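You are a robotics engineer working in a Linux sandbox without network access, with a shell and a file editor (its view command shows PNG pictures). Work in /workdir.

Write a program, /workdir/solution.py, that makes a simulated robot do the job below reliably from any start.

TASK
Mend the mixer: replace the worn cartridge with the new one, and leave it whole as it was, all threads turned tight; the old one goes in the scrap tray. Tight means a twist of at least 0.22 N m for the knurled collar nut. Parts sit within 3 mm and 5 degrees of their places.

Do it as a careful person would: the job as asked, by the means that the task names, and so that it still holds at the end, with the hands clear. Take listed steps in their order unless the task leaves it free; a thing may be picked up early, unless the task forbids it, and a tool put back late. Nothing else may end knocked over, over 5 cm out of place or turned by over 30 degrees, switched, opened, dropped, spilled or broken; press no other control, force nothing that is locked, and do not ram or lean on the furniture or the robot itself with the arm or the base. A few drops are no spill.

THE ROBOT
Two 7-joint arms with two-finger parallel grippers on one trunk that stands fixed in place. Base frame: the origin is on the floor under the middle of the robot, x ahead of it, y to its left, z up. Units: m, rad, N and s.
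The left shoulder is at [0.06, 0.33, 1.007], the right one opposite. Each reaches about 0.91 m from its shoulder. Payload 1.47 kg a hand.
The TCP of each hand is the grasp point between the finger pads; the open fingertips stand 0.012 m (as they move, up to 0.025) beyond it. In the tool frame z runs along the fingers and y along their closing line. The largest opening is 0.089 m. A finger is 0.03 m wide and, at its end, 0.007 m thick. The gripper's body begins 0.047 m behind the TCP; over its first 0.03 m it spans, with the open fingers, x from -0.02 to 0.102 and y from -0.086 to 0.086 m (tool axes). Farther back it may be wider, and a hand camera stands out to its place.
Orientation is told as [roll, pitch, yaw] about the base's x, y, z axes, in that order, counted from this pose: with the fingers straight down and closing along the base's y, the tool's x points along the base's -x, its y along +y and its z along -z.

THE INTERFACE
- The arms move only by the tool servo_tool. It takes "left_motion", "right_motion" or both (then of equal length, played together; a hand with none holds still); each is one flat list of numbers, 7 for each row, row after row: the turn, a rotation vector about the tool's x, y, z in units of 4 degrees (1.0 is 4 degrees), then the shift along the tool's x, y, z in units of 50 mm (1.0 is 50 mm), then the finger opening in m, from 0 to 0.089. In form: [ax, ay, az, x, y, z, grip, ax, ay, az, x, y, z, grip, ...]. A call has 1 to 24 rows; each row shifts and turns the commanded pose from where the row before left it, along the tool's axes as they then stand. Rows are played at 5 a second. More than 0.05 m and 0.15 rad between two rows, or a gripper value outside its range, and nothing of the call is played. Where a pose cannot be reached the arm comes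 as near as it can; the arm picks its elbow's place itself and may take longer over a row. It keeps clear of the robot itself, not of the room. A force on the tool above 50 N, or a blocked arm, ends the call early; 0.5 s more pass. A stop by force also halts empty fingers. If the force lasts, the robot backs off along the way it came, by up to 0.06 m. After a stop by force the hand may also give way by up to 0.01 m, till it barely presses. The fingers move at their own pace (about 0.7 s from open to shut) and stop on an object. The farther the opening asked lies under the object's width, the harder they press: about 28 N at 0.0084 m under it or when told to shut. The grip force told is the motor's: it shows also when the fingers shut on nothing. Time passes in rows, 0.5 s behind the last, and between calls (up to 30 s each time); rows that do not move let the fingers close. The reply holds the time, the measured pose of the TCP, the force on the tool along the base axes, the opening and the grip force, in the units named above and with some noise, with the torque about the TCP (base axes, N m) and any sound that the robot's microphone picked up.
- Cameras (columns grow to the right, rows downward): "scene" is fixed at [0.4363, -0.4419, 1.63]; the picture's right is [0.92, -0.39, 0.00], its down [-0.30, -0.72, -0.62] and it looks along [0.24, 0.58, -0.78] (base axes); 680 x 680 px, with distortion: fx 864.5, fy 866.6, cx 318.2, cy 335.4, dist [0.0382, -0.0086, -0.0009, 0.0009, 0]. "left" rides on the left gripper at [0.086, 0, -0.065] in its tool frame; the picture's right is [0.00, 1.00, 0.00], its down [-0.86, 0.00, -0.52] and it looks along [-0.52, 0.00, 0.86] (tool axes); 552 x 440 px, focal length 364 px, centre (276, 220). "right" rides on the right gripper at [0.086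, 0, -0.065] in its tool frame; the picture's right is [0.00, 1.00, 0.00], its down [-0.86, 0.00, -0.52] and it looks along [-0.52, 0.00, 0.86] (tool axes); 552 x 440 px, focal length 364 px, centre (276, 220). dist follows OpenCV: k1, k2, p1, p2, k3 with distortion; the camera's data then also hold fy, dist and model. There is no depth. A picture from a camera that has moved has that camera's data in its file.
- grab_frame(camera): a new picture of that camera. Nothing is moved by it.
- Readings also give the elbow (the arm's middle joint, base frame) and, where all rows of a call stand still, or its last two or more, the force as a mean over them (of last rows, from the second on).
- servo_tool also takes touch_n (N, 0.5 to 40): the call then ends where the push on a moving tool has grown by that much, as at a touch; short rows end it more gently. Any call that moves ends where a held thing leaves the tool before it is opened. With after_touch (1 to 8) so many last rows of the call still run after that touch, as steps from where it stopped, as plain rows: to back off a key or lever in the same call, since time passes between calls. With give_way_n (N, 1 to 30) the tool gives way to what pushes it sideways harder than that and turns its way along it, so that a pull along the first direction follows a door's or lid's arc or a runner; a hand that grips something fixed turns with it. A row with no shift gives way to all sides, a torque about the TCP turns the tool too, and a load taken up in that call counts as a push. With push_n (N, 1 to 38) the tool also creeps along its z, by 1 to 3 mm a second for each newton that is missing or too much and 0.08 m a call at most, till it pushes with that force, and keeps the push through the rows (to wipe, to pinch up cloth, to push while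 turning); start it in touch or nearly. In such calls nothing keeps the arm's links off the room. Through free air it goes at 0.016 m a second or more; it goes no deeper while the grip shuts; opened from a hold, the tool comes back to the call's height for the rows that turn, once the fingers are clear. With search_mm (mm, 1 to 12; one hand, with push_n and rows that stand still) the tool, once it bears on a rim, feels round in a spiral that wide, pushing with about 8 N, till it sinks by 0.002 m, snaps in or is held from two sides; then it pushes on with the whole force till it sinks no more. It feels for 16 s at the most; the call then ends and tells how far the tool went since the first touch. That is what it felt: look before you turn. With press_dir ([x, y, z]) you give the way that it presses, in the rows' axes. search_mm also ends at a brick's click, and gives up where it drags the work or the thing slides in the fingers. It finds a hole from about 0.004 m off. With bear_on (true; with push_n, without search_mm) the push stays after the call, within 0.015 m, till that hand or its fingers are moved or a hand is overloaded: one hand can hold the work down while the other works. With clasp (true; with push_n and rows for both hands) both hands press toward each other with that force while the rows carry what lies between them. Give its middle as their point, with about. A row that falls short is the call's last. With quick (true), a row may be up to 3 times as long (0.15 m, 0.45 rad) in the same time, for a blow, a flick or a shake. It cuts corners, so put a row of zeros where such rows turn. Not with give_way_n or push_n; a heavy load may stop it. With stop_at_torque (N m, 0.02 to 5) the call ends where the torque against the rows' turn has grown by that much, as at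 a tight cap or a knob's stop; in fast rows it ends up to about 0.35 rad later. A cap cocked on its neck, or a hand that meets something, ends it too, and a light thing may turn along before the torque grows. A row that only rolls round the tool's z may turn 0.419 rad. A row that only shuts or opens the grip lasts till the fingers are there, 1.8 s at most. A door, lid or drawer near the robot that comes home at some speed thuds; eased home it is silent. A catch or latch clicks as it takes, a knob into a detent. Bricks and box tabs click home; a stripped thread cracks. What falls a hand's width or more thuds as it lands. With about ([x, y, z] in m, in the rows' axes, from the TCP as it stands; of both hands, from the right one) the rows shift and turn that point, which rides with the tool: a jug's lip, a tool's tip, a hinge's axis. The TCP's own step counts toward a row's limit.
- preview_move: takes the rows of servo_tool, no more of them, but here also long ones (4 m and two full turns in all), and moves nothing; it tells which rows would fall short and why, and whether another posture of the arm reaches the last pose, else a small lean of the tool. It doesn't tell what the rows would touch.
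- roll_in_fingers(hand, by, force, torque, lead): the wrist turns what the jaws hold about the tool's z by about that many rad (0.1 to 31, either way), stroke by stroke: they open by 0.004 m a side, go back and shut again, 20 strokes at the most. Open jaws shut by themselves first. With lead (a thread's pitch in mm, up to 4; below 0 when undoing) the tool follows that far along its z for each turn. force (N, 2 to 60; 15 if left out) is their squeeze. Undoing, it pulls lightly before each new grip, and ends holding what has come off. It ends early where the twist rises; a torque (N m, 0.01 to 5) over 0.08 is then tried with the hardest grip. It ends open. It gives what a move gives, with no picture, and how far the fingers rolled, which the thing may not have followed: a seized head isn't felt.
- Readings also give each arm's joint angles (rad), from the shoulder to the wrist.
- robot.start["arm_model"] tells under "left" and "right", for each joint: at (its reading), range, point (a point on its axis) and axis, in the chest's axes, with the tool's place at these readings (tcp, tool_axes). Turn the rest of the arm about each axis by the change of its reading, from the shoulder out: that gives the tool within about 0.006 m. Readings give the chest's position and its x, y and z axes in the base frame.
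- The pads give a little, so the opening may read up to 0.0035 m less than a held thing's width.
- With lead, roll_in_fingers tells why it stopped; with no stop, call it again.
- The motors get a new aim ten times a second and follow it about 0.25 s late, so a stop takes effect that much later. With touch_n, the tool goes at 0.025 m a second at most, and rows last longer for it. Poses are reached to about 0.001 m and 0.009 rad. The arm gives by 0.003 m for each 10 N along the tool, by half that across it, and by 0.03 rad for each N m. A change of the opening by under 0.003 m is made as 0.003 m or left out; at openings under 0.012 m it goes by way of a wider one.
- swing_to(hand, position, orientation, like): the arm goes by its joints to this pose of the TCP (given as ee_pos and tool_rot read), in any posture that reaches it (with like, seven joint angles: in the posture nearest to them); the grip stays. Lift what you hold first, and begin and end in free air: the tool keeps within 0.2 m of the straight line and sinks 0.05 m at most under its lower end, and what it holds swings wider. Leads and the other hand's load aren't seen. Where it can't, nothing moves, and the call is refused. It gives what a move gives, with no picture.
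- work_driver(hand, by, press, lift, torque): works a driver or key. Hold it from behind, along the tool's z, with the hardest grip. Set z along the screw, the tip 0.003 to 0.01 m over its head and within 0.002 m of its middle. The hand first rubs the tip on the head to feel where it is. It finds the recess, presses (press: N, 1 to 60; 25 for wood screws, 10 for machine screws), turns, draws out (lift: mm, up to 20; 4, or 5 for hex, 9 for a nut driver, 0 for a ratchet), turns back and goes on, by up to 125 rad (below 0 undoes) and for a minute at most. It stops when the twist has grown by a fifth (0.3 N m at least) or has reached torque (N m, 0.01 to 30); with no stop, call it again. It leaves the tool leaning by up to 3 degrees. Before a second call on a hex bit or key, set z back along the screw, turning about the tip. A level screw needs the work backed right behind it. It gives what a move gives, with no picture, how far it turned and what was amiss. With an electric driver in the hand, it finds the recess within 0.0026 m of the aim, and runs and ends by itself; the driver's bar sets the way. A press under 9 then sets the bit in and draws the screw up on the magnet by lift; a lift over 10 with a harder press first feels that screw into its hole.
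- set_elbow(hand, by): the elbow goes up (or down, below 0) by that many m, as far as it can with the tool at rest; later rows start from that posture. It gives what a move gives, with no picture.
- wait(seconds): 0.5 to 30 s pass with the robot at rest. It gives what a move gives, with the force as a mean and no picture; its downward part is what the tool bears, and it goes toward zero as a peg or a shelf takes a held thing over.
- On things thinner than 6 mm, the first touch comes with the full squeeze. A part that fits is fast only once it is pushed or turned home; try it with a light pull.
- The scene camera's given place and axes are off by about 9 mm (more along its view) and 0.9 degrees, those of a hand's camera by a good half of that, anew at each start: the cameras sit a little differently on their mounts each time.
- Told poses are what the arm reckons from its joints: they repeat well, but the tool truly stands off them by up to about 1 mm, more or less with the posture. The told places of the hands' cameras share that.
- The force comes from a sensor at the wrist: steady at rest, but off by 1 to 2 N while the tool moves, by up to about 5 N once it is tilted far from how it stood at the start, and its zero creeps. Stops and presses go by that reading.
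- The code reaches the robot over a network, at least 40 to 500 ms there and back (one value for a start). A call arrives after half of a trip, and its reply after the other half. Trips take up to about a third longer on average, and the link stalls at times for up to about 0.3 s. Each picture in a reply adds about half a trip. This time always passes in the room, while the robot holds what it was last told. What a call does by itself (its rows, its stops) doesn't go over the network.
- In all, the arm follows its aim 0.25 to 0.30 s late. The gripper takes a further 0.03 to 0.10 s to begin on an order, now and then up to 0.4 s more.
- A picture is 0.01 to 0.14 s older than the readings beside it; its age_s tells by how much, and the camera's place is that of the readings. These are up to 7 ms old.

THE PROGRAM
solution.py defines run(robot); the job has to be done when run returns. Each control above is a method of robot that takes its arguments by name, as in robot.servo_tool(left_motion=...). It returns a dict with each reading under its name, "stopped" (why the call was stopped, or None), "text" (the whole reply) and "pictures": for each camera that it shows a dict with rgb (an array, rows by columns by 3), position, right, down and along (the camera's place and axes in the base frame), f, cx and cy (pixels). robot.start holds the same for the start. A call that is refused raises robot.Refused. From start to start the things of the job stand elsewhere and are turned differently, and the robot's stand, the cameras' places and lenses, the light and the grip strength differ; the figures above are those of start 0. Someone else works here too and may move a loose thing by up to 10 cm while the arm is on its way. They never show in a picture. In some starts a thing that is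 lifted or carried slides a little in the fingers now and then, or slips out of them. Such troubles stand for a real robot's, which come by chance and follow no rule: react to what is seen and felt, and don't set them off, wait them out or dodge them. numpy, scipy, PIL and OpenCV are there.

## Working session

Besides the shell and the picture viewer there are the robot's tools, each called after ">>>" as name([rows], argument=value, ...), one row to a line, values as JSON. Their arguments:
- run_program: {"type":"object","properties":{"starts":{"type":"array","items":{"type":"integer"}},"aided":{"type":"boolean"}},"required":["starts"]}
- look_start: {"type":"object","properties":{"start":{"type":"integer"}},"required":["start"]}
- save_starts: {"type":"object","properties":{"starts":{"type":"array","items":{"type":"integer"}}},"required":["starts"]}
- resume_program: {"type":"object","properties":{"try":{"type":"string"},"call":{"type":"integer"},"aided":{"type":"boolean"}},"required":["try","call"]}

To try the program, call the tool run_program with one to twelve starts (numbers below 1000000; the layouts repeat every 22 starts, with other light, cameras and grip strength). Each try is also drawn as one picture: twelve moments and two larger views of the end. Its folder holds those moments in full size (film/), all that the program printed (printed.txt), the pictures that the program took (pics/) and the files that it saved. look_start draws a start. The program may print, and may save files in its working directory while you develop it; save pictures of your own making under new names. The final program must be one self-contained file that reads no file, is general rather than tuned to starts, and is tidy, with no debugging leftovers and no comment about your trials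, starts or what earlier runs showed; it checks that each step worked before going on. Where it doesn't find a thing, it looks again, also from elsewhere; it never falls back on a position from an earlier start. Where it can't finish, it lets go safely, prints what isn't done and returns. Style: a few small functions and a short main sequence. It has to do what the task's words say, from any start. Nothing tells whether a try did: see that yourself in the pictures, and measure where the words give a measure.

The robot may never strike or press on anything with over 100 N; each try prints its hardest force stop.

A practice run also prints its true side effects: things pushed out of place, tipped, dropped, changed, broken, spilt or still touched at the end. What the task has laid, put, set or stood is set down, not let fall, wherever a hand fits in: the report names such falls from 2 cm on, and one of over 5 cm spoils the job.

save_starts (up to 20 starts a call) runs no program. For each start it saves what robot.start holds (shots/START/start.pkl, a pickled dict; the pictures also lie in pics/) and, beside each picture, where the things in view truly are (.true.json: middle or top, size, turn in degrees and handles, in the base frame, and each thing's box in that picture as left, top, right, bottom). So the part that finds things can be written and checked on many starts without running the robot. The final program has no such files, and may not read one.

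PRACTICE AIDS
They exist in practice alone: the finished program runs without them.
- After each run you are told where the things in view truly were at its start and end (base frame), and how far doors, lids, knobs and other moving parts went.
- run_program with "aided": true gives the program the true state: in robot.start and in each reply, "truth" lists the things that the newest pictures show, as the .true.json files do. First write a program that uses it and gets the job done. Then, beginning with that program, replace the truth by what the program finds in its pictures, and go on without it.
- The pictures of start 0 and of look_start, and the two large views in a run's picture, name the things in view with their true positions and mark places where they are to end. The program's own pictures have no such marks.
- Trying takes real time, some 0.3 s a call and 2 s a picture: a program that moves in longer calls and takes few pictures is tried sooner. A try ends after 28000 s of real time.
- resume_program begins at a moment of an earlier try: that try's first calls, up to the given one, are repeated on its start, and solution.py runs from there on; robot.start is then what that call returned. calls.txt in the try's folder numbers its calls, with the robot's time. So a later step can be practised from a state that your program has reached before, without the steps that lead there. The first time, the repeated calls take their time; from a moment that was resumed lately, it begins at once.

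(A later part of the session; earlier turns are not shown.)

```bash
cd /workdir; wc -l src/*; cat dev/build; cat src/g_job*
```

```text
  125 src/a_geometry.py
  176 src/b_shapes.py
  215 src/c_vision.py
  155 src/d_scene.py
  218 src/e_arm.py
  372 src/f_skills.py
  350 src/g_job.py
 1611 total
#!/bin/bash
cd /workdir; cat src/[a-g]_*.py > solution.py; [ "$1" != final ] && cat dev/hook.py $1 >> solution.py; python3 -c "import ast;ast.parse(open('solution.py').read())"; wc -l solution.py

# ---------------------------------------------------------------- the job

STROKE, PULL, RESTART_TURN = 5.0, 0.005, 0.33
STROKE_RISE = PITCH * STROKE / (2 * np.pi)
SNUG_TORQUE, FINAL_TORQUE = 0.17, 0.38


def over_axis(arm, z, roll):
    """The upright hand pose on the mixer's axis, at a height over the table and with this roll of the wrist."""
    return pose(apply(arm.bench.tap, UP * z), hand_axes(bearing(arm.bench.tap[:3, 3] - arm.shoulder) - roll))


def reach_round(arm, tips, width, roll):
    """Bring the open fingers down round the mixer's column, so that shut their tips are at the height tips."""
    hand = over_axis(arm, tips + tip_reach(width), roll)
    arm.travel(over_axis(arm, STEM_TOP + 0.048, roll))
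    arm.jaws(width + SPARE)
    arm.settle(pose([*hand[:2, 3], arm.T[2, 3]], hand[:3, :3]))
    if arm.move(hand, step=0.005, touch_n=4) and arm.T[2, 3] > hand[2, 3] + 0.004:
        leave_column(arm)
        raise Setback('the fingers met something on the mixer')


def leave_column(arm):
    arm.move(raised(arm.T, arm.bench.tap[2, 3] + LEVER_TOP + 0.045 - arm.T[2, 3]), step=0.02)


def grip_nut(arm, above, roll):
    """Turn the open hand to this roll and take hold of the nut anew. The grip also shows where the axis is."""
    arm.jaws(NUT_WIDTH + SPARE)
    hand = over_axis(arm, NUT.seat + above + 0.003 + tip_reach(NUT_WIDTH), roll)
    if abs(roll - posture(arm.shoulder, arm.T)[1]) > 0.1:
        arm.spin(roll - posture(arm.shoulder, arm.T)[1])
    arm.settle(hand)
    close_on(arm, NUT_WIDTH)
    across = arm.T[:3, 1] * [1, 1, 0]
    arm.bench.tap = pose(0.5 * across * ((arm.T - hand)[:3, 3] @ across)) @ arm.bench.tap


def comes_off(arm):
    """Try the gripped thing with a light pull."""
    arm.rest()
    start, before = arm.T, arm.force[2]
    held_back = arm.move(raised(start, PULL), step=0.001, touch_n=4)
    if not held_back:
        arm.rest()
    return not held_back and arm.T[2, 3] - start[2, 3] > PULL / 2 and arm.force[2] > before - 3 and arm.force[2] > -8


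def run_off(arm):
    """Turn the nut back till a light pull lifts it off its thread. Gives the angle that this took."""
    above = float(np.clip(arm.bench.above_seat(NUT), 0, 0.007))
    for strokes in range(1, 13):
        grip_nut(arm, above, STROKE / 2)
        arm.spin(-STROKE, advance=-STROKE_RISE)
        above = min(above + STROKE_RISE, 0.008)
        arm.bench.places[NUT] = arm.bench.seat(NUT, above=above)
        if above > 0.005 and comes_off(arm):
            return strokes * STROKE
    arm.jaws(NUT_WIDTH + SPARE)
    leave_column(arm)
    raise Setback('the collar nut does not come off')


def unscrew(arm):
    """Take the nut off its thread; the hand ends up holding it clear of the stem."""
    bench = arm.bench
    above = float(np.clip(bench.above_seat(NUT), 0, 0.007))
    reach_round(arm, NUT.seat + above + 0.003, NUT_WIDTH, STROKE / 2 - np.pi / 2)
    grip_nut(arm, above, STROKE / 2 - np.pi / 2)
    run_off(arm)
    T = raised(bench.places.pop(NUT), PULL)
    arm.hold = Hold(NUT, inverse(arm.T) @ T, NUT_WIDTH)
    lift(arm, NUT.clear_at - NUT.seat - bench.above_seat(NUT, T))


def twist_home(arm, most):
    """Turn the gripped nut on in small steps till it resists with the final torque. False if it never does."""
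    for _ in range(round(most / 0.02)):
        arm.spin(0.02)
        if arm.torque[2] > FINAL_TORQUE:
            return True
    return False


def run_on(arm):
    """Turn the nut down its thread and on to the final torque. False if it never gets there."""
    for strokes in range(12):
        grip_nut(arm, 0.001, -STROKE / 2)
        is_near = arm.bench.above_seat(NUT) - strokes * STROKE_RISE < 0.004
        if arm.spin(STROKE, step=0.1 if is_near else 0.25, push_n=4, stop_at_torque=SNUG_TORQUE):
            grip_nut(arm, 0.001, min(posture(arm.shoulder, arm.T)[1], STROKE / 2 - 1.0))
            if twist_home(arm, 0.9):
                arm.bench.places[NUT] = arm.bench.seat(NUT)
                return True
    return False


def is_seated(arm):
    """Ease the nut back a little and home again. One that bears on its seat drags; one that has only caught runs free."""
    arm.spin(-0.05, step=0.01)
    drag = []
    for _ in range(3):
        arm.spin(-0.008)
        drag.append(-arm.torque[2])
    return np.mean(drag) > 0.11 and twist_home(arm, 0.2)


def screw_on(arm):
    """Screw the nut on till it is tight; if it catches, start it anew a little further round. True if it ends tight."""
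    reach_round(arm, NUT.seat + 0.004, NUT_WIDTH, -STROKE / 2 + np.pi / 2)
    grip_nut(arm, 0.001, -STROKE / 2 + np.pi / 2)
    is_tight = False
    for _ in range(5):
        is_home = run_on(arm)
        is_tight = is_home and is_seated(arm)
        if is_tight or not is_home:
            break
        arm.spin(run_off(arm) % (np.pi / 3) + RESTART_TURN, step=0.2)
        arm.move(raised(arm.T, -PULL - 0.002), step=0.001, touch_n=3)
    arm.jaws(NUT_WIDTH + SPARE)
    leave_column(arm)
    return is_tight


def key_in(arm):
    """Turn the cartridge in the bore till its pins drop into their holes, then set its stem square to the mixer."""
    bench = arm.bench
    reach_round(arm, NEW.seat + 0.046, NECK_WIDTH, -2.0)
    close_on(arm, NECK_WIDTH)
    stopped = arm.spin(4.0, step=0.06, push_n=4, stop_at_torque=0.12)
    arm.jaws(0.04)
    square = [roll for roll in bearing(bench.tap[:3, 3] - arm.shoulder) - bearing(bench.tap[:3, 0]) + np.arange(-4, 5) * np.pi / 2]
    roll = min(square, key=lambda roll: abs(roll - np.clip(arm.roll, -1.5, 1.5)))
    hand = over_axis(arm, NEW.seat + 0.06 + tip_reach(0), roll)
    arm.move(raised(arm.T, hand[2, 3] - arm.T[2, 3]))
    arm.spin(roll - posture(arm.shoulder, arm.T)[1] + 1e-3)
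    arm.settle(hand)
    try:
        if not stopped:
            raise Setback('the pins of the new cartridge find no holes')
        close_on(arm, STEM_WIDTH)
        arm.jaws(0.03)
    finally:
        leave_column(arm)
    bench.places[NEW] = bench.seat(NEW)


def touch_top(arm, expected, gap):
    """Set the fingertips, this far apart, down on the mixer's column. Gives how much higher than expected they meet it."""
    roll = np.clip(posture(arm.shoulder, arm.T)[1], -2.5, 2.5)
    if np.linalg.norm((arm.T - arm.bench.tap)[:2, 3]) > 0.004 or tilt(arm.T) < np.pi - 0.05:
        arm.travel(over_axis(arm, LEVER_TOP + 0.06, roll))
    over = over_axis(arm, expected + tip_reach(gap) + 0.016, roll)
    arm.move(over, step=0.015)
    arm.jaws(gap)
    arm.settle(over)
    arm.move(raised(over, -0.028), step=0.002, touch_n=3)
    return arm.T[2, 3] - over[2, 3] + 0.016


def gauge_height(arm):
    """Correct the mixer's height, and the camera's with it, by a touch on the lever."""
    bench = arm.bench
    error = touch_top(arm, LEVER_TOP, 0.016)
    leave_column(arm)
    if abs(error) > 0.008:
        raise Setback('the lever is not where it was seen')
    bench.tap, bench.places = raised(bench.tap, error), {part: raised(T, error) for part, T in bench.places.items()}
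    arm.mount[4:] -= error * CAMERA_ALONG[::2]
    for view in bench.views:
        view.remount(arm.mount)


def press_home(arm):
    """Press on the lever's hub from above till it snaps onto the stem."""
    touch_top(arm, LEVER_TOP, 0.016)
    for push in (25, 36):
        if not lever_is_fast(arm):
            arm.rest(10, push_n=push)
    leave_column(arm)
    if not lever_is_fast(arm):
        raise Setback('the lever does not snap home')


def sits_too_high(arm, expected, gap, margin):
    higher = touch_top(arm, expected, gap)
    leave_column(arm)
    if higher < -0.004:
        raise Setback('a part is missing on the mixer')
    return higher > margin


def lever_is_fast(arm):
    return arm.heard.rfind('snap') > arm.heard.rfind('pop')


@contextlib.contextmanager
def helped(arm, part):
    """If a part turns out to lie beyond this arm's reach, have the other arm bring it nearer for the next try."""
    try:
        yield
    except OutOfReach:
        arm.withdraw()
        attempt(hand_over, arm.partner, part, tries=2)
        attempt(clear_away, arm.partner)
        raise


def take_off(left, part):
    """Take the lever or the nut off the mixer and park it."""
    bench = left.bench
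    lay_aside(left)
    with contextlib.suppress(OutOfReach):
        views = find(left, part)
    if not bench.on_axis(part):
        return
    if part is NUT and bench.above_seat(NUT) < NUT.in_at:
        unscrew(left)
    else:
        take(left, part, parking(left, part, part.rests[:1]), views)
    set_down(left, parking(left, part, part.rests[:1]))


def calibrate_right(right):
    """Learn how the right camera is mounted, from views of the mixer that overlap with the known ones."""
    tap = right.bench.tap
    views = [right.look_at(apply(tap, [0, -0.05, 0.05]), 0.3)]
    for y, far in (-0.1, 0.2), (0, 0.25):
        views.append(right.look_at(apply(tap, [0.03, y, 0.05]), far, unlike=views[-1]))
    right.mount = calibrate(views, right.bench.views)


def in_tray(bench):
    x, y, z = apply(inverse(bench.places[TRAY]) @ bench.places[WORN], WORN.middle)
    return max(abs(x), abs(y)) < 0.04 and z < 0.046


def tray_places(bench):
    floor = pose(apply(bench.places[TRAY], UP * 0.004))
    return spun(WORN, [floor @ yawed(angle) @ rest[0] for rest in WORN.rests[:2] for angle in circle(24)])


def scrap_worn(right):
    """Draw the worn cartridge out and stand or lay it in the tray."""
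    bench = right.bench
    lay_aside(right)
    locate(right, TRAY)
    with helped(right, WORN):
        views = find(right, WORN)
        if in_tray(bench) and not choose_grasps(right, WORN, bench.places[WORN], tray_places(bench), most=1):
            return
        fetch(right, WORN, tray_places(bench), views)
    hover(right, tray_places(bench), 0.05)
    bench.places[TRAY], support = bench.refit(TRAY, bench.places[TRAY], [right.look()])
    if support < LIKELY:
        locate(right, TRAY)
    set_down(right, tray_places(bench))
    views = locate(right, WORN)
    if not in_tray(bench) or max(bench.refit(TRAY, bench.places[TRAY], [view])[1] for view in views) < LIKELY:
        raise Setback('the worn cartridge is not in the tray')


def is_on(bench, part):
    """Whether the part was last seen sitting straight on the mixer."""
    T = inverse(bench.tap) @ bench.places[part]
    is_straight = tilt(T) < 0.08 and (part is not LEVER or abs(bearing(T[:3, 0])) < 0.06)
    return bench.on_axis(part) and bench.above_seat(part) < part.in_at and is_straight


def put_on(left, part):
    """Fetch a part and set it on the mixer, unless it is there already."""
    lay_aside(left)
    with helped(left, part):
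        views = locate(left, part)
        if is_on(left.bench, part):
            return
        fetch(left, part, seats(left.bench, part), views)
    insert(left)


def fit_new(left):
    put_on(left, NEW)
    key_in(left)
    if sits_too_high(left, STEM_TOP, 0.0, 0.002):
        raise Setback('the new cartridge does not sit down')


def fit_nut(left):
    put_on(left, NUT)
    if not screw_on(left) or sits_too_high(left, NUT_TOP, 0.031, 0.003):
        unscrew(left)
        raise Setback('the collar nut did not run true on its thread and was taken off again')


def check_lever(left):
    locate(left, LEVER)
    if not is_on(left.bench, LEVER):
        raise Setback('the lever does not sit as it did')


def fit_lever(left):
    put_on(left, LEVER)
    check_lever(left)
    press_home(left)
    check_lever(left)


def attempt(step, *arguments, tries=6):
    """Try a step till it works. False if it never does."""
    for _ in range(tries):
        try:
            step(*arguments)
            return True
        except Setback as setback:
            print(setback)
    return False


def clear_away(arm):
    """Set down whatever the hand still holds, and draw the arm back."""
    lay_aside(arm)
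    arm.withdraw()


def run(robot):
    bench = Bench(free_above=robot.start['chest position'][2])
    left, right = Arm(robot, 'left', bench), Arm(robot, 'right', bench)
    left.partner, right.partner = right, left
    steps = [('bringing the right arm up', right.unfold), ('bringing the left arm up', left.unfold),
             ('finding the mixer', survey, left), ('gauging its height', gauge_height, left),
             ('taking the lever off', take_off, left, LEVER),
             ('unscrewing the collar nut', take_off, left, NUT),
             ('drawing the left arm back', clear_away, left),
             ('looking with the right hand', calibrate_right, right),
             ('scrapping the worn cartridge', scrap_worn, right),
             ('drawing the right arm back', clear_away, right),
             ('fitting the new cartridge', fit_new, left),
             ('tightening the collar nut', fit_nut, left),
             ('refitting the lever', fit_lever, left)]
    undone, can_go_on = [], True
    for name, step, *arguments in steps:
        if not (can_go_on and attempt(step, *arguments)):
            undone.append(name)
            can_go_on = can_go_on and step is scrap_worn and not bench.on_axis(WORN)
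    for arm in (left, right):
        attempt(clear_away, arm)
    if undone:
        print('not done:', ', '.join(undone))
```

```bash
cd /workdir; cat src/f_skills*; cat src/e_arm*
```

```text
# ---------------------------------------------------------------- finding things

WHOLE = (MIXER[:2] + MIXER[3:4] + BOARD[:1]
         + [barrel(0.0253, NUT.seat, NUT.seat + 0.0195, rims=LOW_RIM), barrel(0.024, LEVER.seat, LEVER.seat + 0.032, rims=NO_RIM),
            barrel(0.024, LEVER.seat + 0.032, LEVER.seat + 0.0355, 0.0212, TOP_RIM)])


def spot_mixer(views):
    """The mixer's rough frame from two views, by its granite slab and its outline, or None."""
    found = []
    for pixels in itertools.product(*(blobs(view.speckled(), 2) for view in views)):
        slab, miss = meeting_point(views, pixels)
        if miss < 0.03:
            guesses = [pose(slab - UP * depth) @ yawed(angle) for angle in circle(90) for depth in (-0.02, 0, 0.02, 0.045)]
            for view in views:
                _, T = max((match([WHOLE], T, view, 50) for T in guesses), key=lambda entry: entry[0])
                for reach in (16, 8):
                    T = fit(WHOLE, T, [view], ([0.02, 0.02, 0.05], 0.02), reach)
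                found.append((agreement(WHOLE, T, view), pose(T[:3, 3]) @ yawed(bearing(T[:3, 0]))))
    support, T = max(found, key=lambda entry: entry[0], default=(0, None))
    return T if support > SEEN else None


def survey(arm):
    """Find the mixer, learn how the arm's camera is mounted, and measure where the mixer stands."""
    bench, views = arm.bench, []
    for ahead, aside in [(0.6, -0.2), (0.6, 0.05), (0.55, -0.45), (0.4, -0.2), (0.7, -0.2)]:
        views.append(arm.look_at(arm.shoulder + [ahead, aside, -0.2], 0.42))
        views.append(arm.look_at(arm.shoulder + [ahead, aside, -0.2], 0.42, unlike=views[-1]))
        bench.tap = spot_mixer(views[-2:])
        if bench.tap is not None:
            break
    else:
        raise Setback('the mixer is nowhere to be seen')
    bench.places = {part: bench.seat(part) for part in (LEVER, NUT)}
    nut, out = apply(bench.tap, UP * (NUT.seat + 0.012)), bearing(bench.tap[:3, 3] - arm.shoulder)
    for heading, lean in [(-2.3, -0.55), (-0.9, 0.35), (0.9, 0.35)]:
        arm.travel(pose(nut, hand_axes(out + heading, lean)) @ pose(-CAMERA_AT - CAMERA_ALONG * 0.25))
        views.append(arm.look())
    for heading in (2.36, 0.79, -0.79, -2.36):
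        arm.travel(pose(nut + turn(UP * out) @ [-0.015, 0, 0.1], hand_axes(out + heading)))
        views.append(arm.look())
    arm.mount = calibrate(views)
    T = bench.tap
    for reach in (30, 16, 8):
        T = fit(WHOLE, T, views[-9:], ([1e-4, 1e-4, 0.05], 0.02), reach)
    T = fit(WHOLE[4:] + [SLAB], T, views[-4:], ([1e-4, 1e-4, 0.01], [0.002, 0.002, 1e-4]), 4)
    if np.median([agreement(WHOLE, T, view) for view in views[-9:]]) < SEEN:
        bench.tap = None
        raise Setback('the mixer could not be measured')
    bench.tap = T
    bench.places = {LEVER: bench.refit(LEVER, bench.seat(LEVER), views[-7:], 4)[0], NUT: bench.seat(NUT), WORN: bench.seat(WORN)}
    for part in (NEW, TRAY):
        sightings = [bench.refit(part, T, [view]) for view in views[-9:-4] for T in bench.candidates(part, view)[:1]]
        if sightings:
            bench.places[part] = max(sightings, key=lambda entry: entry[1])[0]
    bench.views = views


def sweep(bench, part):
    """Points to look at for a part: where it was last, then ever farther round it."""
    last = apply(bench.places[part], part.middle) if part in bench.places else bench.hints.get(part, apply(bench.tap, [-0.05, 0.2, 0.03]))
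    points = [apply(bench.tap, [x, y, 0.03]) for x in (-0.1, 0.07) for y in np.arange(-0.4, 0.6, 0.16)]
    return [last, last] + sorted(points, key=lambda point: np.linalg.norm(point - last))


def sighting(arm, part, first):
    """Look from further sides at what a first view suggests. Gives the best pose's support, that pose and the views."""
    bench, views = arm.bench, [first]
    guesses, T, support = bench.candidates(part, first), None, 0
    while guesses and support < SEEN and len(views) < 4:
        views.append(arm.look_at(apply(guesses[0], part.middle), 0.22, unlike=views[-1]))
        fits = bench.ranked(part, guesses, views)
        if fits[0][1] < SURE:
            fits = bench.ranked(part, [T for T, _ in fits[:2]] + bench.candidates(part, views[-1]), views)
        guesses, (T, support) = [T for T, support in fits[:3] if support > FAINT], fits[0]
    return support, T, views


def locate(arm, part):
    """Find a part in pictures from different sides, searching the bench if need be. Gives those views."""
    bench, first, best = arm.bench, None, (FAINT, None, None)
    for point in sweep(bench, part):
        try:
            first = arm.look_at(point, 0.27, unlike=first)
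            best = max(best, sighting(arm, part, first), key=lambda entry: entry[0])
        except Setback:
            if arm.hold:
                raise
        if best[0] > LIKELY:
            break
    _, T, views = best
    if T is None:
        bench.lose(part, sweep(bench, part)[0])
        raise OutOfReach(f'the {part.name} is nowhere to be seen')
    bench.note(part, T)
    return views


def check_place(arm, part, views):
    """Take one more picture to make sure that a part still lies where the views showed it."""
    bench, view = arm.bench, arm.look()
    expected = min(0.4 * bench.refit(part, bench.places[part], views, 4)[1], LIKELY)
    T, _ = bench.refit(part, bench.places[part], [*views, view], 6)
    if agreement(part.shape, T, view, bench.blockers(part)) < expected:
        raise Setback(f'the {part.name} is no longer where it was')
    bench.places[part] = T


def find(arm, part):
    """Locate a part, unless it still sits on the mixer untouched."""
    if part in arm.bench.untouched:
        arm.bench.untouched.remove(part)
        return ()
    return locate(arm, part)


def inspect(arm):
    """See how the held part sits in the fingers now. Gives its pose in the base frame."""
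    part, held, width = arm.hold
    if width == STEM_WIDTH:  # held by its stem, a cartridge is hidden by the fingers
        return arm.T @ held
    view, others, R = arm.look(), arm.bench.blockers(), arm.T[:3, :3]
    down, pivot = unit(-UP + R[:, 1] * R[2, 1]), arm.T @ pose(UP * (tip_reach(width) - 0.008))
    spread = ([0.01, 0.15, 0.01] if part is not LEVER else [0.05, 0.15, 0.1], [0.004, 0.001, 0.004], R)
    best, support = arm.T @ held, 0.0
    for swings in ([0], [-0.2, 0.2], [-0.4, 0.4, -0.7, 0.7]):
        for swing, slide in itertools.product(swings, np.arange(0, 0.016, 0.003)):
            guess = pose(down * slide) @ pivot @ pose(R=turn(Y * swing)) @ inverse(pivot) @ arm.T @ held
            T = fit(part.shape, guess, [view], spread, 10, others)
            score = agreement(part.shape, T, view, others, 0.25) - slide - 0.2 * tilt(inverse(arm.T @ held) @ T)
            if score > support:
                best, support = T, score
        if support > SURE:
            break
    if support > LIKELY:
        arm.hold = Hold(part, inverse(arm.T) @ best, width)
    return arm.T @ arm.hold.pose


# ---------------------------------------------------------------- taking and putting

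def placings(arm, hold, goals):
    """Hand poses that bring a part held like this to the goal poses, and their costs."""
    part, held, width = hold
    hands = np.array(goals) @ inverse(held)
    cost = np.full(len(hands), np.inf)
    ease = np.minimum(arm.ease(hands), arm.ease(raised(hands, 0.055)))
    fine = ease > 0
    if fine.any():
        tips, room = (arm.bench.clearance(hands[fine], balls, part) for balls in np.split(hand_balls(width + SPARE), [TIPS]))
        lean = np.arccos(np.clip(-hands[fine, 2, 2], -1, 1))
        cost[fine] = np.where((room > 0.006) & (tips > 0.0005), 0.5 * lean + 30 * (0.025 - room).clip(0) + 2 * (0.25 - ease[fine]).clip(0), np.inf)
    return hands, cost


def back_off(hand, level):
    """The pose back along the fingers from which a grasp is approached."""
    rise = level - apply(hand, UP * tip_reach(0))[2]
    return hand @ pose(-UP * np.clip(rise / max(-hand[2, 2], 0.3), 0.06, 0.11))


def choose_grasps(arm, part, T, goals, most=5):
    """The grasps, best first, with which the arm can take a part that lies at T and bring it to a goal."""
    bench = arm.bench
    grasps = [g for g in part.grasps if T[2] @ g.pose[:, 2] < -0.35 and abs(T[2] @ g.pose[:, 1]) < 0.5]
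    if not grasps or not goals:
        return []
    hands = T @ np.array([grasp.pose for grasp in grasps])
    befores = np.array([back_off(hand, bench.cruise_level()) for hand in hands])
    balls = np.array([np.r_[hand_balls(grasp.width + SPARE), hand_balls(grasp.width)[:TIPS]] for grasp in grasps])
    ease = np.min([arm.ease(poses) for poses in (hands, befores, raised(hands, 0.045))], axis=0)
    usable = (ease > 0) & (bench.clearance(hands, balls, without=part) > 0.001)
    costs = ([grasp.cost for grasp in grasps] + np.arccos(np.clip(-hands[:, 2, 2], -1, 1)) + 2 * np.abs(hands[:, 2, 1])
             + 2 * (0.25 - ease).clip(0) + 0.03 * np.abs(posture(arm.shoulder, hands)[1] - arm.roll))
    ranked = []
    for i in [i for i in np.argsort(costs) if usable[i]]:
        if len(ranked) >= most and (most == 1 or costs[i] > ranked[most - 1][0] - 0.3):
            break
        cost = costs[i] + placings(arm, Hold(part, inverse(grasps[i].pose), grasps[i].width), goals)[1].min()
        room = bench.clearance(glide(befores[i], hands[i], count=5), balls[i], without=part).min() if np.isfinite(cost) else 0
        if room > 0.001:
            ranked = sorted(ranked + [(cost + 30 * max(0.012 - room, 0), grasps[i])], key=lambda entry: entry[0])
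    return [grasp for _, grasp in ranked[:most]]


def close_on(arm, width):
    """Shut the fingers on a thing and let the hand give way to it. Gives the shift that this took."""
    arm.rest()
    unloaded, before = arm.force, arm.T[:3, 3]
    arm.jaws(0)
    if not width - 0.004 < arm.gap < width + 0.005:
        found = arm.gap
        arm.jaws(width + SPARE)
        raise Setback(f'the fingers closed to {found * 1000:.0f} mm instead of {width * 1000:.0f} mm')
    for _ in range(3):
        arm.rest()
        push = arm.T[:3, 1] * ((arm.force - unloaded) @ arm.T[:3, 1])
        if np.linalg.norm(push) < 2:
            break
        arm.move(pose(push * 0.00022) @ arm.T)
    return arm.T[:3, 3] - before


def take(arm, part, goals, views=()):
    """Pick a part up from where it was last seen, in a way that suits one of the goal poses."""
    bench = arm.bench
    for grasp in choose_grasps(arm, part, bench.places[part], goals):
        before = back_off(bench.places[part] @ grasp.pose, bench.cruise_level())
        if arm.route(before) is not None:
            break
    else:
        raise OutOfReach(f'the {part.name} cannot be taken as it lies')
    arm.travel(before)
    if views:
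        check_place(arm, part, views)
    T = bench.places[part]
    arm.jaws(grasp.width + SPARE)
    hand = T @ grasp.pose
    arm.move(hand @ pose(-UP * 0.05))
    if arm.move(hand, step=0.005, touch_n=4) and np.linalg.norm(arm.T[:3, 3] - hand[:3, 3]) > 0.005:
        arm.move(before)
        raise Setback(f'the fingers met something on their way to the {part.name}')
    arm.settle(pose(arm.T[:3, 2] * ((arm.T[:3, 3] - hand[:3, 3]) @ arm.T[:3, 2])) @ hand)
    try:
        close_on(arm, grasp.width)
    except Setback:
        arm.move(before)
        raise
    rise = part.clear_at + bench.tap[2, 3] - T[2, 3] if bench.on_axis(part) else 0
    held = inverse(arm.T) @ T
    del bench.places[part]
    arm.hold = Hold(part, pose(-Y * apply(held, apply(grasp.pose, UP * 0.015))[1]) @ held, grasp.width)
    lift(arm, max(rise, 0.02))


def lift(arm, rise):
    """Lift what the hand holds. A short first tug undoes a snap fit, but cannot carry the mixer off."""
    start, part, unloaded = arm.T, arm.hold.part, arm.force[2]
    arm.move(raised(start, 0.007), step=0.001)
    arm.rest()
    if arm.force[2] > min(unloaded, 0) - 6 and any(not arm.move(raised(start, rise), step=0.004, touch_n=pull) for pull in (7, 11)):
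        return
    arm.move(start, step=0.002, touch_n=25)
    release(arm)
    raise Setback(f'the {part.name} does not lift off')


def release(arm):
    """Open the fingers and draw the hand back along them."""
    part, held, width = arm.hold
    arm.hold = None
    arm.bench.places[part] = arm.T @ held
    arm.jaws(width + SPARE)
    top = (apply(held, part.corners)[:, 2]).min()
    arm.move(arm.T @ pose(-UP * np.clip(tip_reach(width) - top + 0.012, 0.03, 0.065)), step=0.015)


def hover(arm, goals, above):
    """Carry the held part to just over the best of the goal poses, and set it straight there. Gives that goal."""
    inspect(arm)
    hands, costs = placings(arm, arm.hold, goals)
    costs += 0.05 * np.abs(posture(arm.shoulder, hands)[1] - arm.roll)
    for i in [i for i in np.argsort(costs) if np.isfinite(costs[i])][:6]:
        if arm.route(raised(hands[i], above + 0.012)) is not None:
            break
    else:
        raise Setback(f'the {arm.hold.part.name} cannot be brought to its place as it is held')
    arm.travel(raised(hands[i], above + 0.012))
    over = raised(goals[i], above)
    for _ in range(3):
        T = inspect(arm)
        arm.move(over @ inverse(arm.hold.pose), step=0.01)
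        arm.settle(over @ inverse(arm.hold.pose))
        if np.linalg.norm((T - over)[:2, 3]) < 0.003 and tilt(inverse(T) @ over) < 0.06:
            break
    return goals[i]


def set_down(arm, goals):
    """Put the held part down gently at one of the goal poses."""
    part = arm.hold.part
    goal = hover(arm, goals, 0.03)
    over = arm.T
    touched = arm.move(raised(over, -0.042), step=0.003, touch_n=2.5)
    if not touched or (inspect(arm) - goal)[2, 3] > 0.015:
        arm.move(over)
        arm.bench.taken.append(goal[:3, 3])
        raise Setback(f'the {part.name} does not come to rest there')
    release(arm)


def parking(arm, part, rests):
    """Poses in which a part may wait on a free piece of the table, beside the board."""
    bench = arm.bench
    spots = apply(bench.tap, [[x, y * arm.sign, 0] for y in (0.36, 0.41, 0.46) for x in (-0.06, -0.01, 0.04)])
    others = [(p.shape, T) for p, T in bench.places.items() if p is not part] + [(NUT.shape, pose(spot)) for spot in bench.taken]
    room = distance(others, spots + UP * 0.01).clip(0, 0.09)
    reach = posture(arm.shoulder, np.array([pose(spot + UP * 0.06, hand_axes(0)) for spot in spots]))[0].clip(None, 0.15)
    spot = spots[np.argmax(room + 0.3 * reach - 0.0003 * np.arange(len(spots)))]
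    return [pose(spot) @ yawed(angle) @ rest[0] for rest in rests for angle in circle(24)]


def spun(part, poses):
    """These poses and all that differ from them only by a turn of a round part about its axis."""
    return [T @ yawed(spin) for T in poses for spin in (part.spins if abs(T[2, 2]) < 0.9 else [0])]


def next_stop(arm, part, goals):
    """The goals if the part can be brought there as it lies; else the poses on the table that lead on to them."""
    for _ in range(4):
        if choose_grasps(arm, part, arm.bench.places[part], goals, most=1):
            return goals
        goals = spun(part, [T for T in parking(arm, part, part.rests)[::2] if choose_grasps(arm, part, T, goals, most=1)])
    raise OutOfReach(f'the {part.name} cannot be taken as it lies')


def fetch(arm, part, goals, views):
    """Pick up a part that was just located. If it lies awkwardly for the goals, lay it down other ways first."""
    for _ in range(5):
        stops = next_stop(arm, part, goals)
        take(arm, part, stops, views)
        if stops is goals:
            return
        set_down(arm, stops)
        views = locate(arm, part)
    raise Setback(f'the {part.name} does not stay as it is laid')


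def lay_aside(arm):
    """Free the hand: park what it holds or, failing that, lower it where it is."""
    with contextlib.suppress(Setback):
        if arm.hold:
            part = arm.hold.part
            set_down(arm, spun(part, parking(arm, part, part.rests)))
    if arm.hold:
        arm.move(raised(arm.T, -0.3), step=0.005, touch_n=3)
        release(arm)


def hand_over(arm, part):
    """Lay a part in front of the board, where both arms reach."""
    tap = arm.bench.tap
    spots = [pose(apply(tap, [-0.115, y - tap[1, 3], 0])) for y in (0.0, -0.08, 0.08)]
    spot = max(spots, key=lambda T: distance(arm.bench.bodies(part)[2:], T[None, :3, 3]).clip(0, 0.08)[0])
    goals = [spot @ yawed(angle) @ rest[0] for rest in part.rests for angle in circle(12)]
    goals = spun(part, [T for T in goals if np.ptp(apply(T, part.corners)[:, 0]) < 0.085])
    lay_aside(arm)
    fetch(arm, part, goals, locate(arm, part))
    set_down(arm, goals)


def seats(bench, part):
    """The poses on the mixer at which the fingers can let a part go."""
    return [bench.seat(part, spin, part.let_go_at) for spin in part.spins]


def insert(arm):
    """Lower the held part onto the mixer's axis till it is in, feeling for the way if it meets a rim, and let go."""
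    bench, part = arm.bench, arm.hold.part
    above = part.clear_at - part.seat - part.let_go_at
    hover(arm, seats(bench, part), above)
    arm.move(raised(arm.T, -above - part.let_go_at - 0.004), step=0.003, touch_n=4)
    for limit in (part.let_go_at + 0.0035, part.in_at):
        if bench.above_seat(part, inspect(arm)) < limit:
            return release(arm)
        arm.rest(push_n=8, search_mm=5, press_dir=(-arm.T[2, :3]).tolist())
    if bench.above_seat(part, inspect(arm)) < part.in_at:
        return release(arm)
    lift(arm, above)
    raise Setback(f'the {part.name} does not go in')

# ---------------------------------------------------------------- moving

Hold = namedtuple('Hold', 'part pose width')


def posture(shoulder, hands):
    """For hand poses and an upright elbow: how well inside its limits the arm is (below 0: outside) and the wrist's roll."""
    z, flange = hands[..., :3, 2], hands[..., :3, 3] - 0.247 * hands[..., :3, 2]
    forearm = unit((flange - shoulder) * [1, 1, 0]) - 0.3 * UP
    for _ in range(4):
        offset = unit(forearm - z * (forearm * z).sum(-1, keepdims=True))
        wrist = flange - 0.076 * offset - shoulder
        span, level = np.linalg.norm(wrist, axis=-1), unit(wrist * [1, 1, 0])
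        dip = np.arccos(np.clip((span ** 2 + 0.351 ** 2 - 0.298 ** 2) / (2 * span * 0.351), -1, 1)) + 0.22
        slope = (np.arcsin(wrist[..., 2] / span) - dip)[..., None]
        forearm = level * np.cos(slope) + UP * np.sin(slope)
    bend = np.arccos(np.clip((forearm * z).sum(-1), -1, 1))
    swivel = np.arccos(np.clip((unit(np.cross(forearm, z)) * np.cross(UP, level)).sum(-1), -1, 1))
    roll = np.arctan2(-(offset * hands[..., :3, 1]).sum(-1), (offset * hands[..., :3, 0]).sum(-1))
    pitch = slope[..., 0] + dip + np.arccos(np.clip((span ** 2 + 0.298 ** 2 - 0.351 ** 2) / (2 * span * 0.298), -1, 1))
    own_side = flange[..., 1] * np.sign(shoulder[1]) + abs(shoulder[1])
    return np.min([(0.642 - span) * 10, (span - 0.24) * 10, 1.27 - pitch, bend - 0.3, 2.7 - bend, 2.0 - swivel, own_side * 10], axis=0), roll


def raised(hands, heights):
    hands = np.array(np.broadcast_to(hands, np.broadcast_shapes(np.shape(hands), np.shape(heights) + (4, 4))))
    hands[..., 2, 3] += heights
    return hands


def skyline(values, slope):
    """The lowest curve over a row of values that is level round each of them and then falls by slope a step."""
    apart = np.abs(np.subtract.outer(*[np.arange(len(values))] * 2))
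    return (values - slope * (apart - 1).clip(0)).max(1)


def glide(start, goal, extra_turns=0, step=0.04, count=None):
    """Hand poses on the straight way from start to goal, both included."""
    z0, z1 = start[:3, 2], goal[:3, 2]
    swing = unit(np.cross(z0, z1)) * np.arccos(np.clip(z0 @ z1, -1, 1))
    roll = bearing((turn(swing) @ start[:3, :3]).T @ goal[:3, 0]) + 2 * np.pi * extra_turns
    way = goal[:3, 3] - start[:3, 3]
    count = count or int(np.ceil(max(np.linalg.norm(way) / step, (np.linalg.norm(swing) + abs(roll)) / 0.13, 1)))
    return np.array([pose(start[:3, 3] + s * way, turn(s * swing) @ start[:3, :3] @ turn(UP * s * roll))
                     for s in np.linspace(0, 1, count + 1)])


class Arm:
    """One arm with its camera: readings, moves that keep clear of the bench, and what the hand holds."""

    def __init__(self, robot, side, bench):
        self.robot, self.side, self.bench = robot, side, bench
        self.sign = 1 if side == 'left' else -1
        self.shoulder = np.array(robot.start['chest position']) + robot.start['arm_model'][side]['point'][0]
        self.home = pose(self.shoulder + [0.52, 0.2 * self.sign, 0.07], hand_axes(0))
        self.grip, self.hold, self.mount, self.heard, self.partner = WIDE_OPEN, None, np.zeros(6), '', None
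        self.read(robot.start)

    def read(self, reply):
        def value(name):
            return np.array(reply[f'{self.side}_{name}'], float)
        self.T = pose(value('ee_pos'), Rotation.from_euler('xyz', value('tool_rot')).as_matrix() @ np.diag([-1.0, 1, -1]))
        self.gap = float(value('finger_gap'))
        self.heard += str(reply.get('heard', ''))
        self.force = value('mean force' if f'{self.side}_mean force' in reply else 'ft_force')
        self.torque, self.joints = value('ft_torque'), value('joint angles')
        self.roll = -self.sign * self.joints[6]

    def order(self, control, **arguments):
        """Call one of the robot's controls, and notice if a held thing has gone. True if the call was stopped."""
        try:
            reply = getattr(self.robot, control)(**arguments)
        except self.robot.Refused as refusal:
            raise Setback(f'the robot refused a move ({refusal})') from refusal
        self.read(reply)
        if self.hold and self.gap < self.hold.width - 0.005:
            (part, held, _), self.hold = self.hold, None
            self.bench.lose(part, apply(self.T @ held, part.middle))
            self.move(raised(self.T, 0.02), step=0.01, touch_n=5)
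            raise Setback(f'the {part.name} slipped out of the fingers')
        return bool(reply['stopped'])

    def play(self, steps, **options):
        """Play steps of (turn, shift) in the tool's axes. True if something stopped them."""
        rows = np.c_[np.array(steps, float) / np.repeat([np.radians(4), 0.05], 3), np.full(len(steps), self.grip)]
        return any(self.order('servo_tool', **{f'{self.side}_motion': rows[first:first + 24].ravel().tolist()}, **options)
                   for first in range(0, len(rows), 24))

    def follow(self, hands, **options):
        steps = [inverse(a) @ b for a, b in zip(hands, hands[1:])]
        return self.play([np.r_[rotvec(step[:3, :3]), step[:3, 3]] for step in steps], **options)

    def move(self, goal, step=0.03, **options):
        return self.follow(glide(self.T, goal, step=step), **options)

    def settle(self, goal):
        for _ in range(3):
            off = inverse(self.T) @ goal
            if np.linalg.norm(off[:3, 3]) < 0.0005 and np.linalg.norm(rotvec(off[:3, :3])) < 0.01:
                break
            self.move(goal)

    def spin(self, angle, step=0.4, advance=0.0, **options):
        """Roll about the tool's own z, advancing along it."""
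        count = int(np.ceil(abs(angle) / step))
        return self.play([np.array([0, 0, angle, 0, 0, advance]) / count] * count, **options)

    def rest(self, rows=3, **options):
        return self.play(np.zeros((rows, 6)), **options)

    def jaws(self, opening):
        self.grip = float(min(opening, WIDE_OPEN))
        self.rest(1)

    def look(self):
        self.rest(1)
        picture = self.robot.grab_frame(camera=self.side)['pictures'][self.side]
        return View(picture, self.mount, [(fingers(self.gap), self.T)])

    def balls(self, gap=None):
        balls = hand_balls(self.gap if gap is None else gap)
        if self.hold:
            corners = apply(self.hold.pose, self.hold.part.corners[::2])
            balls = np.r_[balls, np.c_[corners, np.zeros(len(corners))]]
        return balls

    def room(self, hands, gap=None, without=None):
        return self.bench.clearance(hands, self.balls(gap), without)

    def ease(self, hands):
        """How well inside the arm's limits these hand poses lie; below 0 they are out of reach."""
        margin, roll = posture(self.shoulder, hands)
        return np.minimum(margin, (2.7 - np.abs(roll)).clip(0.01))

    def arch(self, start, goal, roll):
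        """A way from start to goal that clears everything and keeps a load low, and the wrist's roll at its end."""
        rolls = np.unwrap(posture(self.shoulder, glide(start, goal))[1])
        end = roll + wrap(rolls[0] - roll) + rolls[-1] - rolls[0]
        turns = -round(end / (2 * np.pi))
        line, balls = glide(start, goal, turns), self.balls()
        line = glide(start, goal, turns, count=max(len(line), int(np.linalg.norm(goal[:3, 3] - start[:3, 3]) / 0.02), 3))
        lifts = np.arange(-18 if self.hold else 0, 30)[:, None] * 0.01
        options = raised(line, lifts)
        clear = (self.room(options) > 0.018) & ((lifts >= 0) | (posture(self.shoulder, options)[0] > 0.02))
        lowest = (line[:, 2, :3] @ balls[:, :3].T - balls[:, 3]).min(1) + line[:, 2, 3]
        needed = np.maximum(lifts[np.logical_and.accumulate(clear[::-1])[::-1].argmax(0), 0],
                            self.bench.cruise_level(self.hold and self.hold.part) - lowest)
        needed[[0, -1]] = needed[[0, -1]].clip(0)
        line = raised(line, skyline(needed, 0.02))
        hands = np.concatenate([glide(start, line[0], step=0.02), line[1:-1], glide(line[-1], goal, step=0.02)])
        return hands, end + 2 * np.pi * turns

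    def route(self, goal):
        """Hand poses from here to goal that are in reach and clear, or None."""
        here = self.T
        between = pose(self.shoulder + [0.54, -0.08 * self.sign, 0.03], hand_axes(0))
        room, reach = min(self.room(np.array([here, goal])).min() - 0.002, 0.012), min(posture(self.shoulder, here)[0], 0) - 0.05
        for stops in ([], [here @ pose(-0.08 * UP)], [pose(here[:3, 3], goal[:3, :3])], [pose(goal[:3, 3], here[:3, :3])],
                      [between], [here @ pose(-0.1 * UP), between, goal @ pose(-0.08 * UP)]):
            hands, roll = [here], self.roll
            for stop in stops + [goal]:
                leg, roll = self.arch(hands[-1], stop, roll)
                hands += list(leg[1:])
            if posture(self.shoulder, np.array(hands))[0].min() > reach and self.room(np.array(hands)).min() > room:
                return hands
        return None

    def travel(self, goal):
        hands = self.route(goal)
        if hands is None:
            raise Setback('there is no clear way for the arm')
        kept, step = hands[:1], 0.025 if self.hold else 0.042
        for hand, following in zip(hands[1:], hands[2:] + [None]):
            skip = None if following is None else inverse(kept[-1]) @ following
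            if skip is None or np.linalg.norm(skip[:3, 3]) > step or np.linalg.norm(rotvec(skip[:3, :3])) > 0.14:
                kept += list(glide(kept[-1], hand, step=step)[1:])
        stopped = self.follow(kept)
        off = inverse(self.T) @ goal
        if stopped or np.linalg.norm(off[:3, 3]) > 0.015 or np.linalg.norm(rotvec(off[:3, :3])) > 0.1:
            self.unfold()
            raise Setback('the arm did not arrive')
        if abs(self.joints[2]) > 0.7:
            self.order('set_elbow', hand=self.side, by=0.2)

    def unfold(self):
        """Rise clear of the bench and swing to the waiting pose, with the elbow upright."""
        self.move(raised(self.T, max(self.home[2, 3] - self.T[2, 3], 0)))
        self.order('swing_to', hand=self.side, position=self.home[:3, 3].tolist(), orientation=[0, 0, np.pi],
                   like=[-0.35, 0.3, 0, 1.3, 0, 1.55, -0.35])

    def withdraw(self):
        if self.route(self.home) is None:
            self.unfold()
        else:
            self.travel(self.home)

    def look_at(self, target, far, unlike=None):
        """Take a picture of a point from about far away; with unlike, from another side than that view."""
        options = [(heading, lean, far * more) for heading in circle(18) for lean in (-0.5, -0.2, 0.1, 0.35, 0.6, 0.85) for more in (1, 1.3, 1.7)]
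        hands = np.array([pose(target, hand_axes(h, lean)) @ pose(-CAMERA_AT - CAMERA_ALONG * d) for h, lean, d in options])
        eyes = hands[:, :3, 3] + hands[:, :3, :3] @ CAMERA_AT
        _, leans, fars = np.array(options).T
        cost = 0.15 * np.abs(posture(self.shoulder, hands)[1] - self.roll) + np.abs(leans - 0.15) + 2 * np.log(fars / far)
        if unlike is not None:
            cost += 6 * (0.6 - np.linalg.norm(unit(eyes - target) - unit(unlike.eye - target), axis=1)).clip(0)
        sight = target + np.linspace(0.15, 1, 30)[:, None, None] * (eyes - target)
        if self.bench.tap is not None and np.linalg.norm(target[:2] - self.bench.tap[:2, 3]) > 0.03:
            cost += 1.5 * (distance(self.bench.blockers()[:1], sight).min(0) < 0.02)
        usable = (self.ease(hands) > 0.02) & (self.room(hands, WIDE_OPEN) > 0.035)
        for i in [i for i in np.argsort(cost) if usable[i]][:8]:
            if self.route(hands[i]) is not None:
                self.travel(hands[i])
                if self.hold is None and self.grip < WIDE_OPEN:
                    self.jaws(WIDE_OPEN)
                return self.look()
        raise Setback('there is no place to look from')
```

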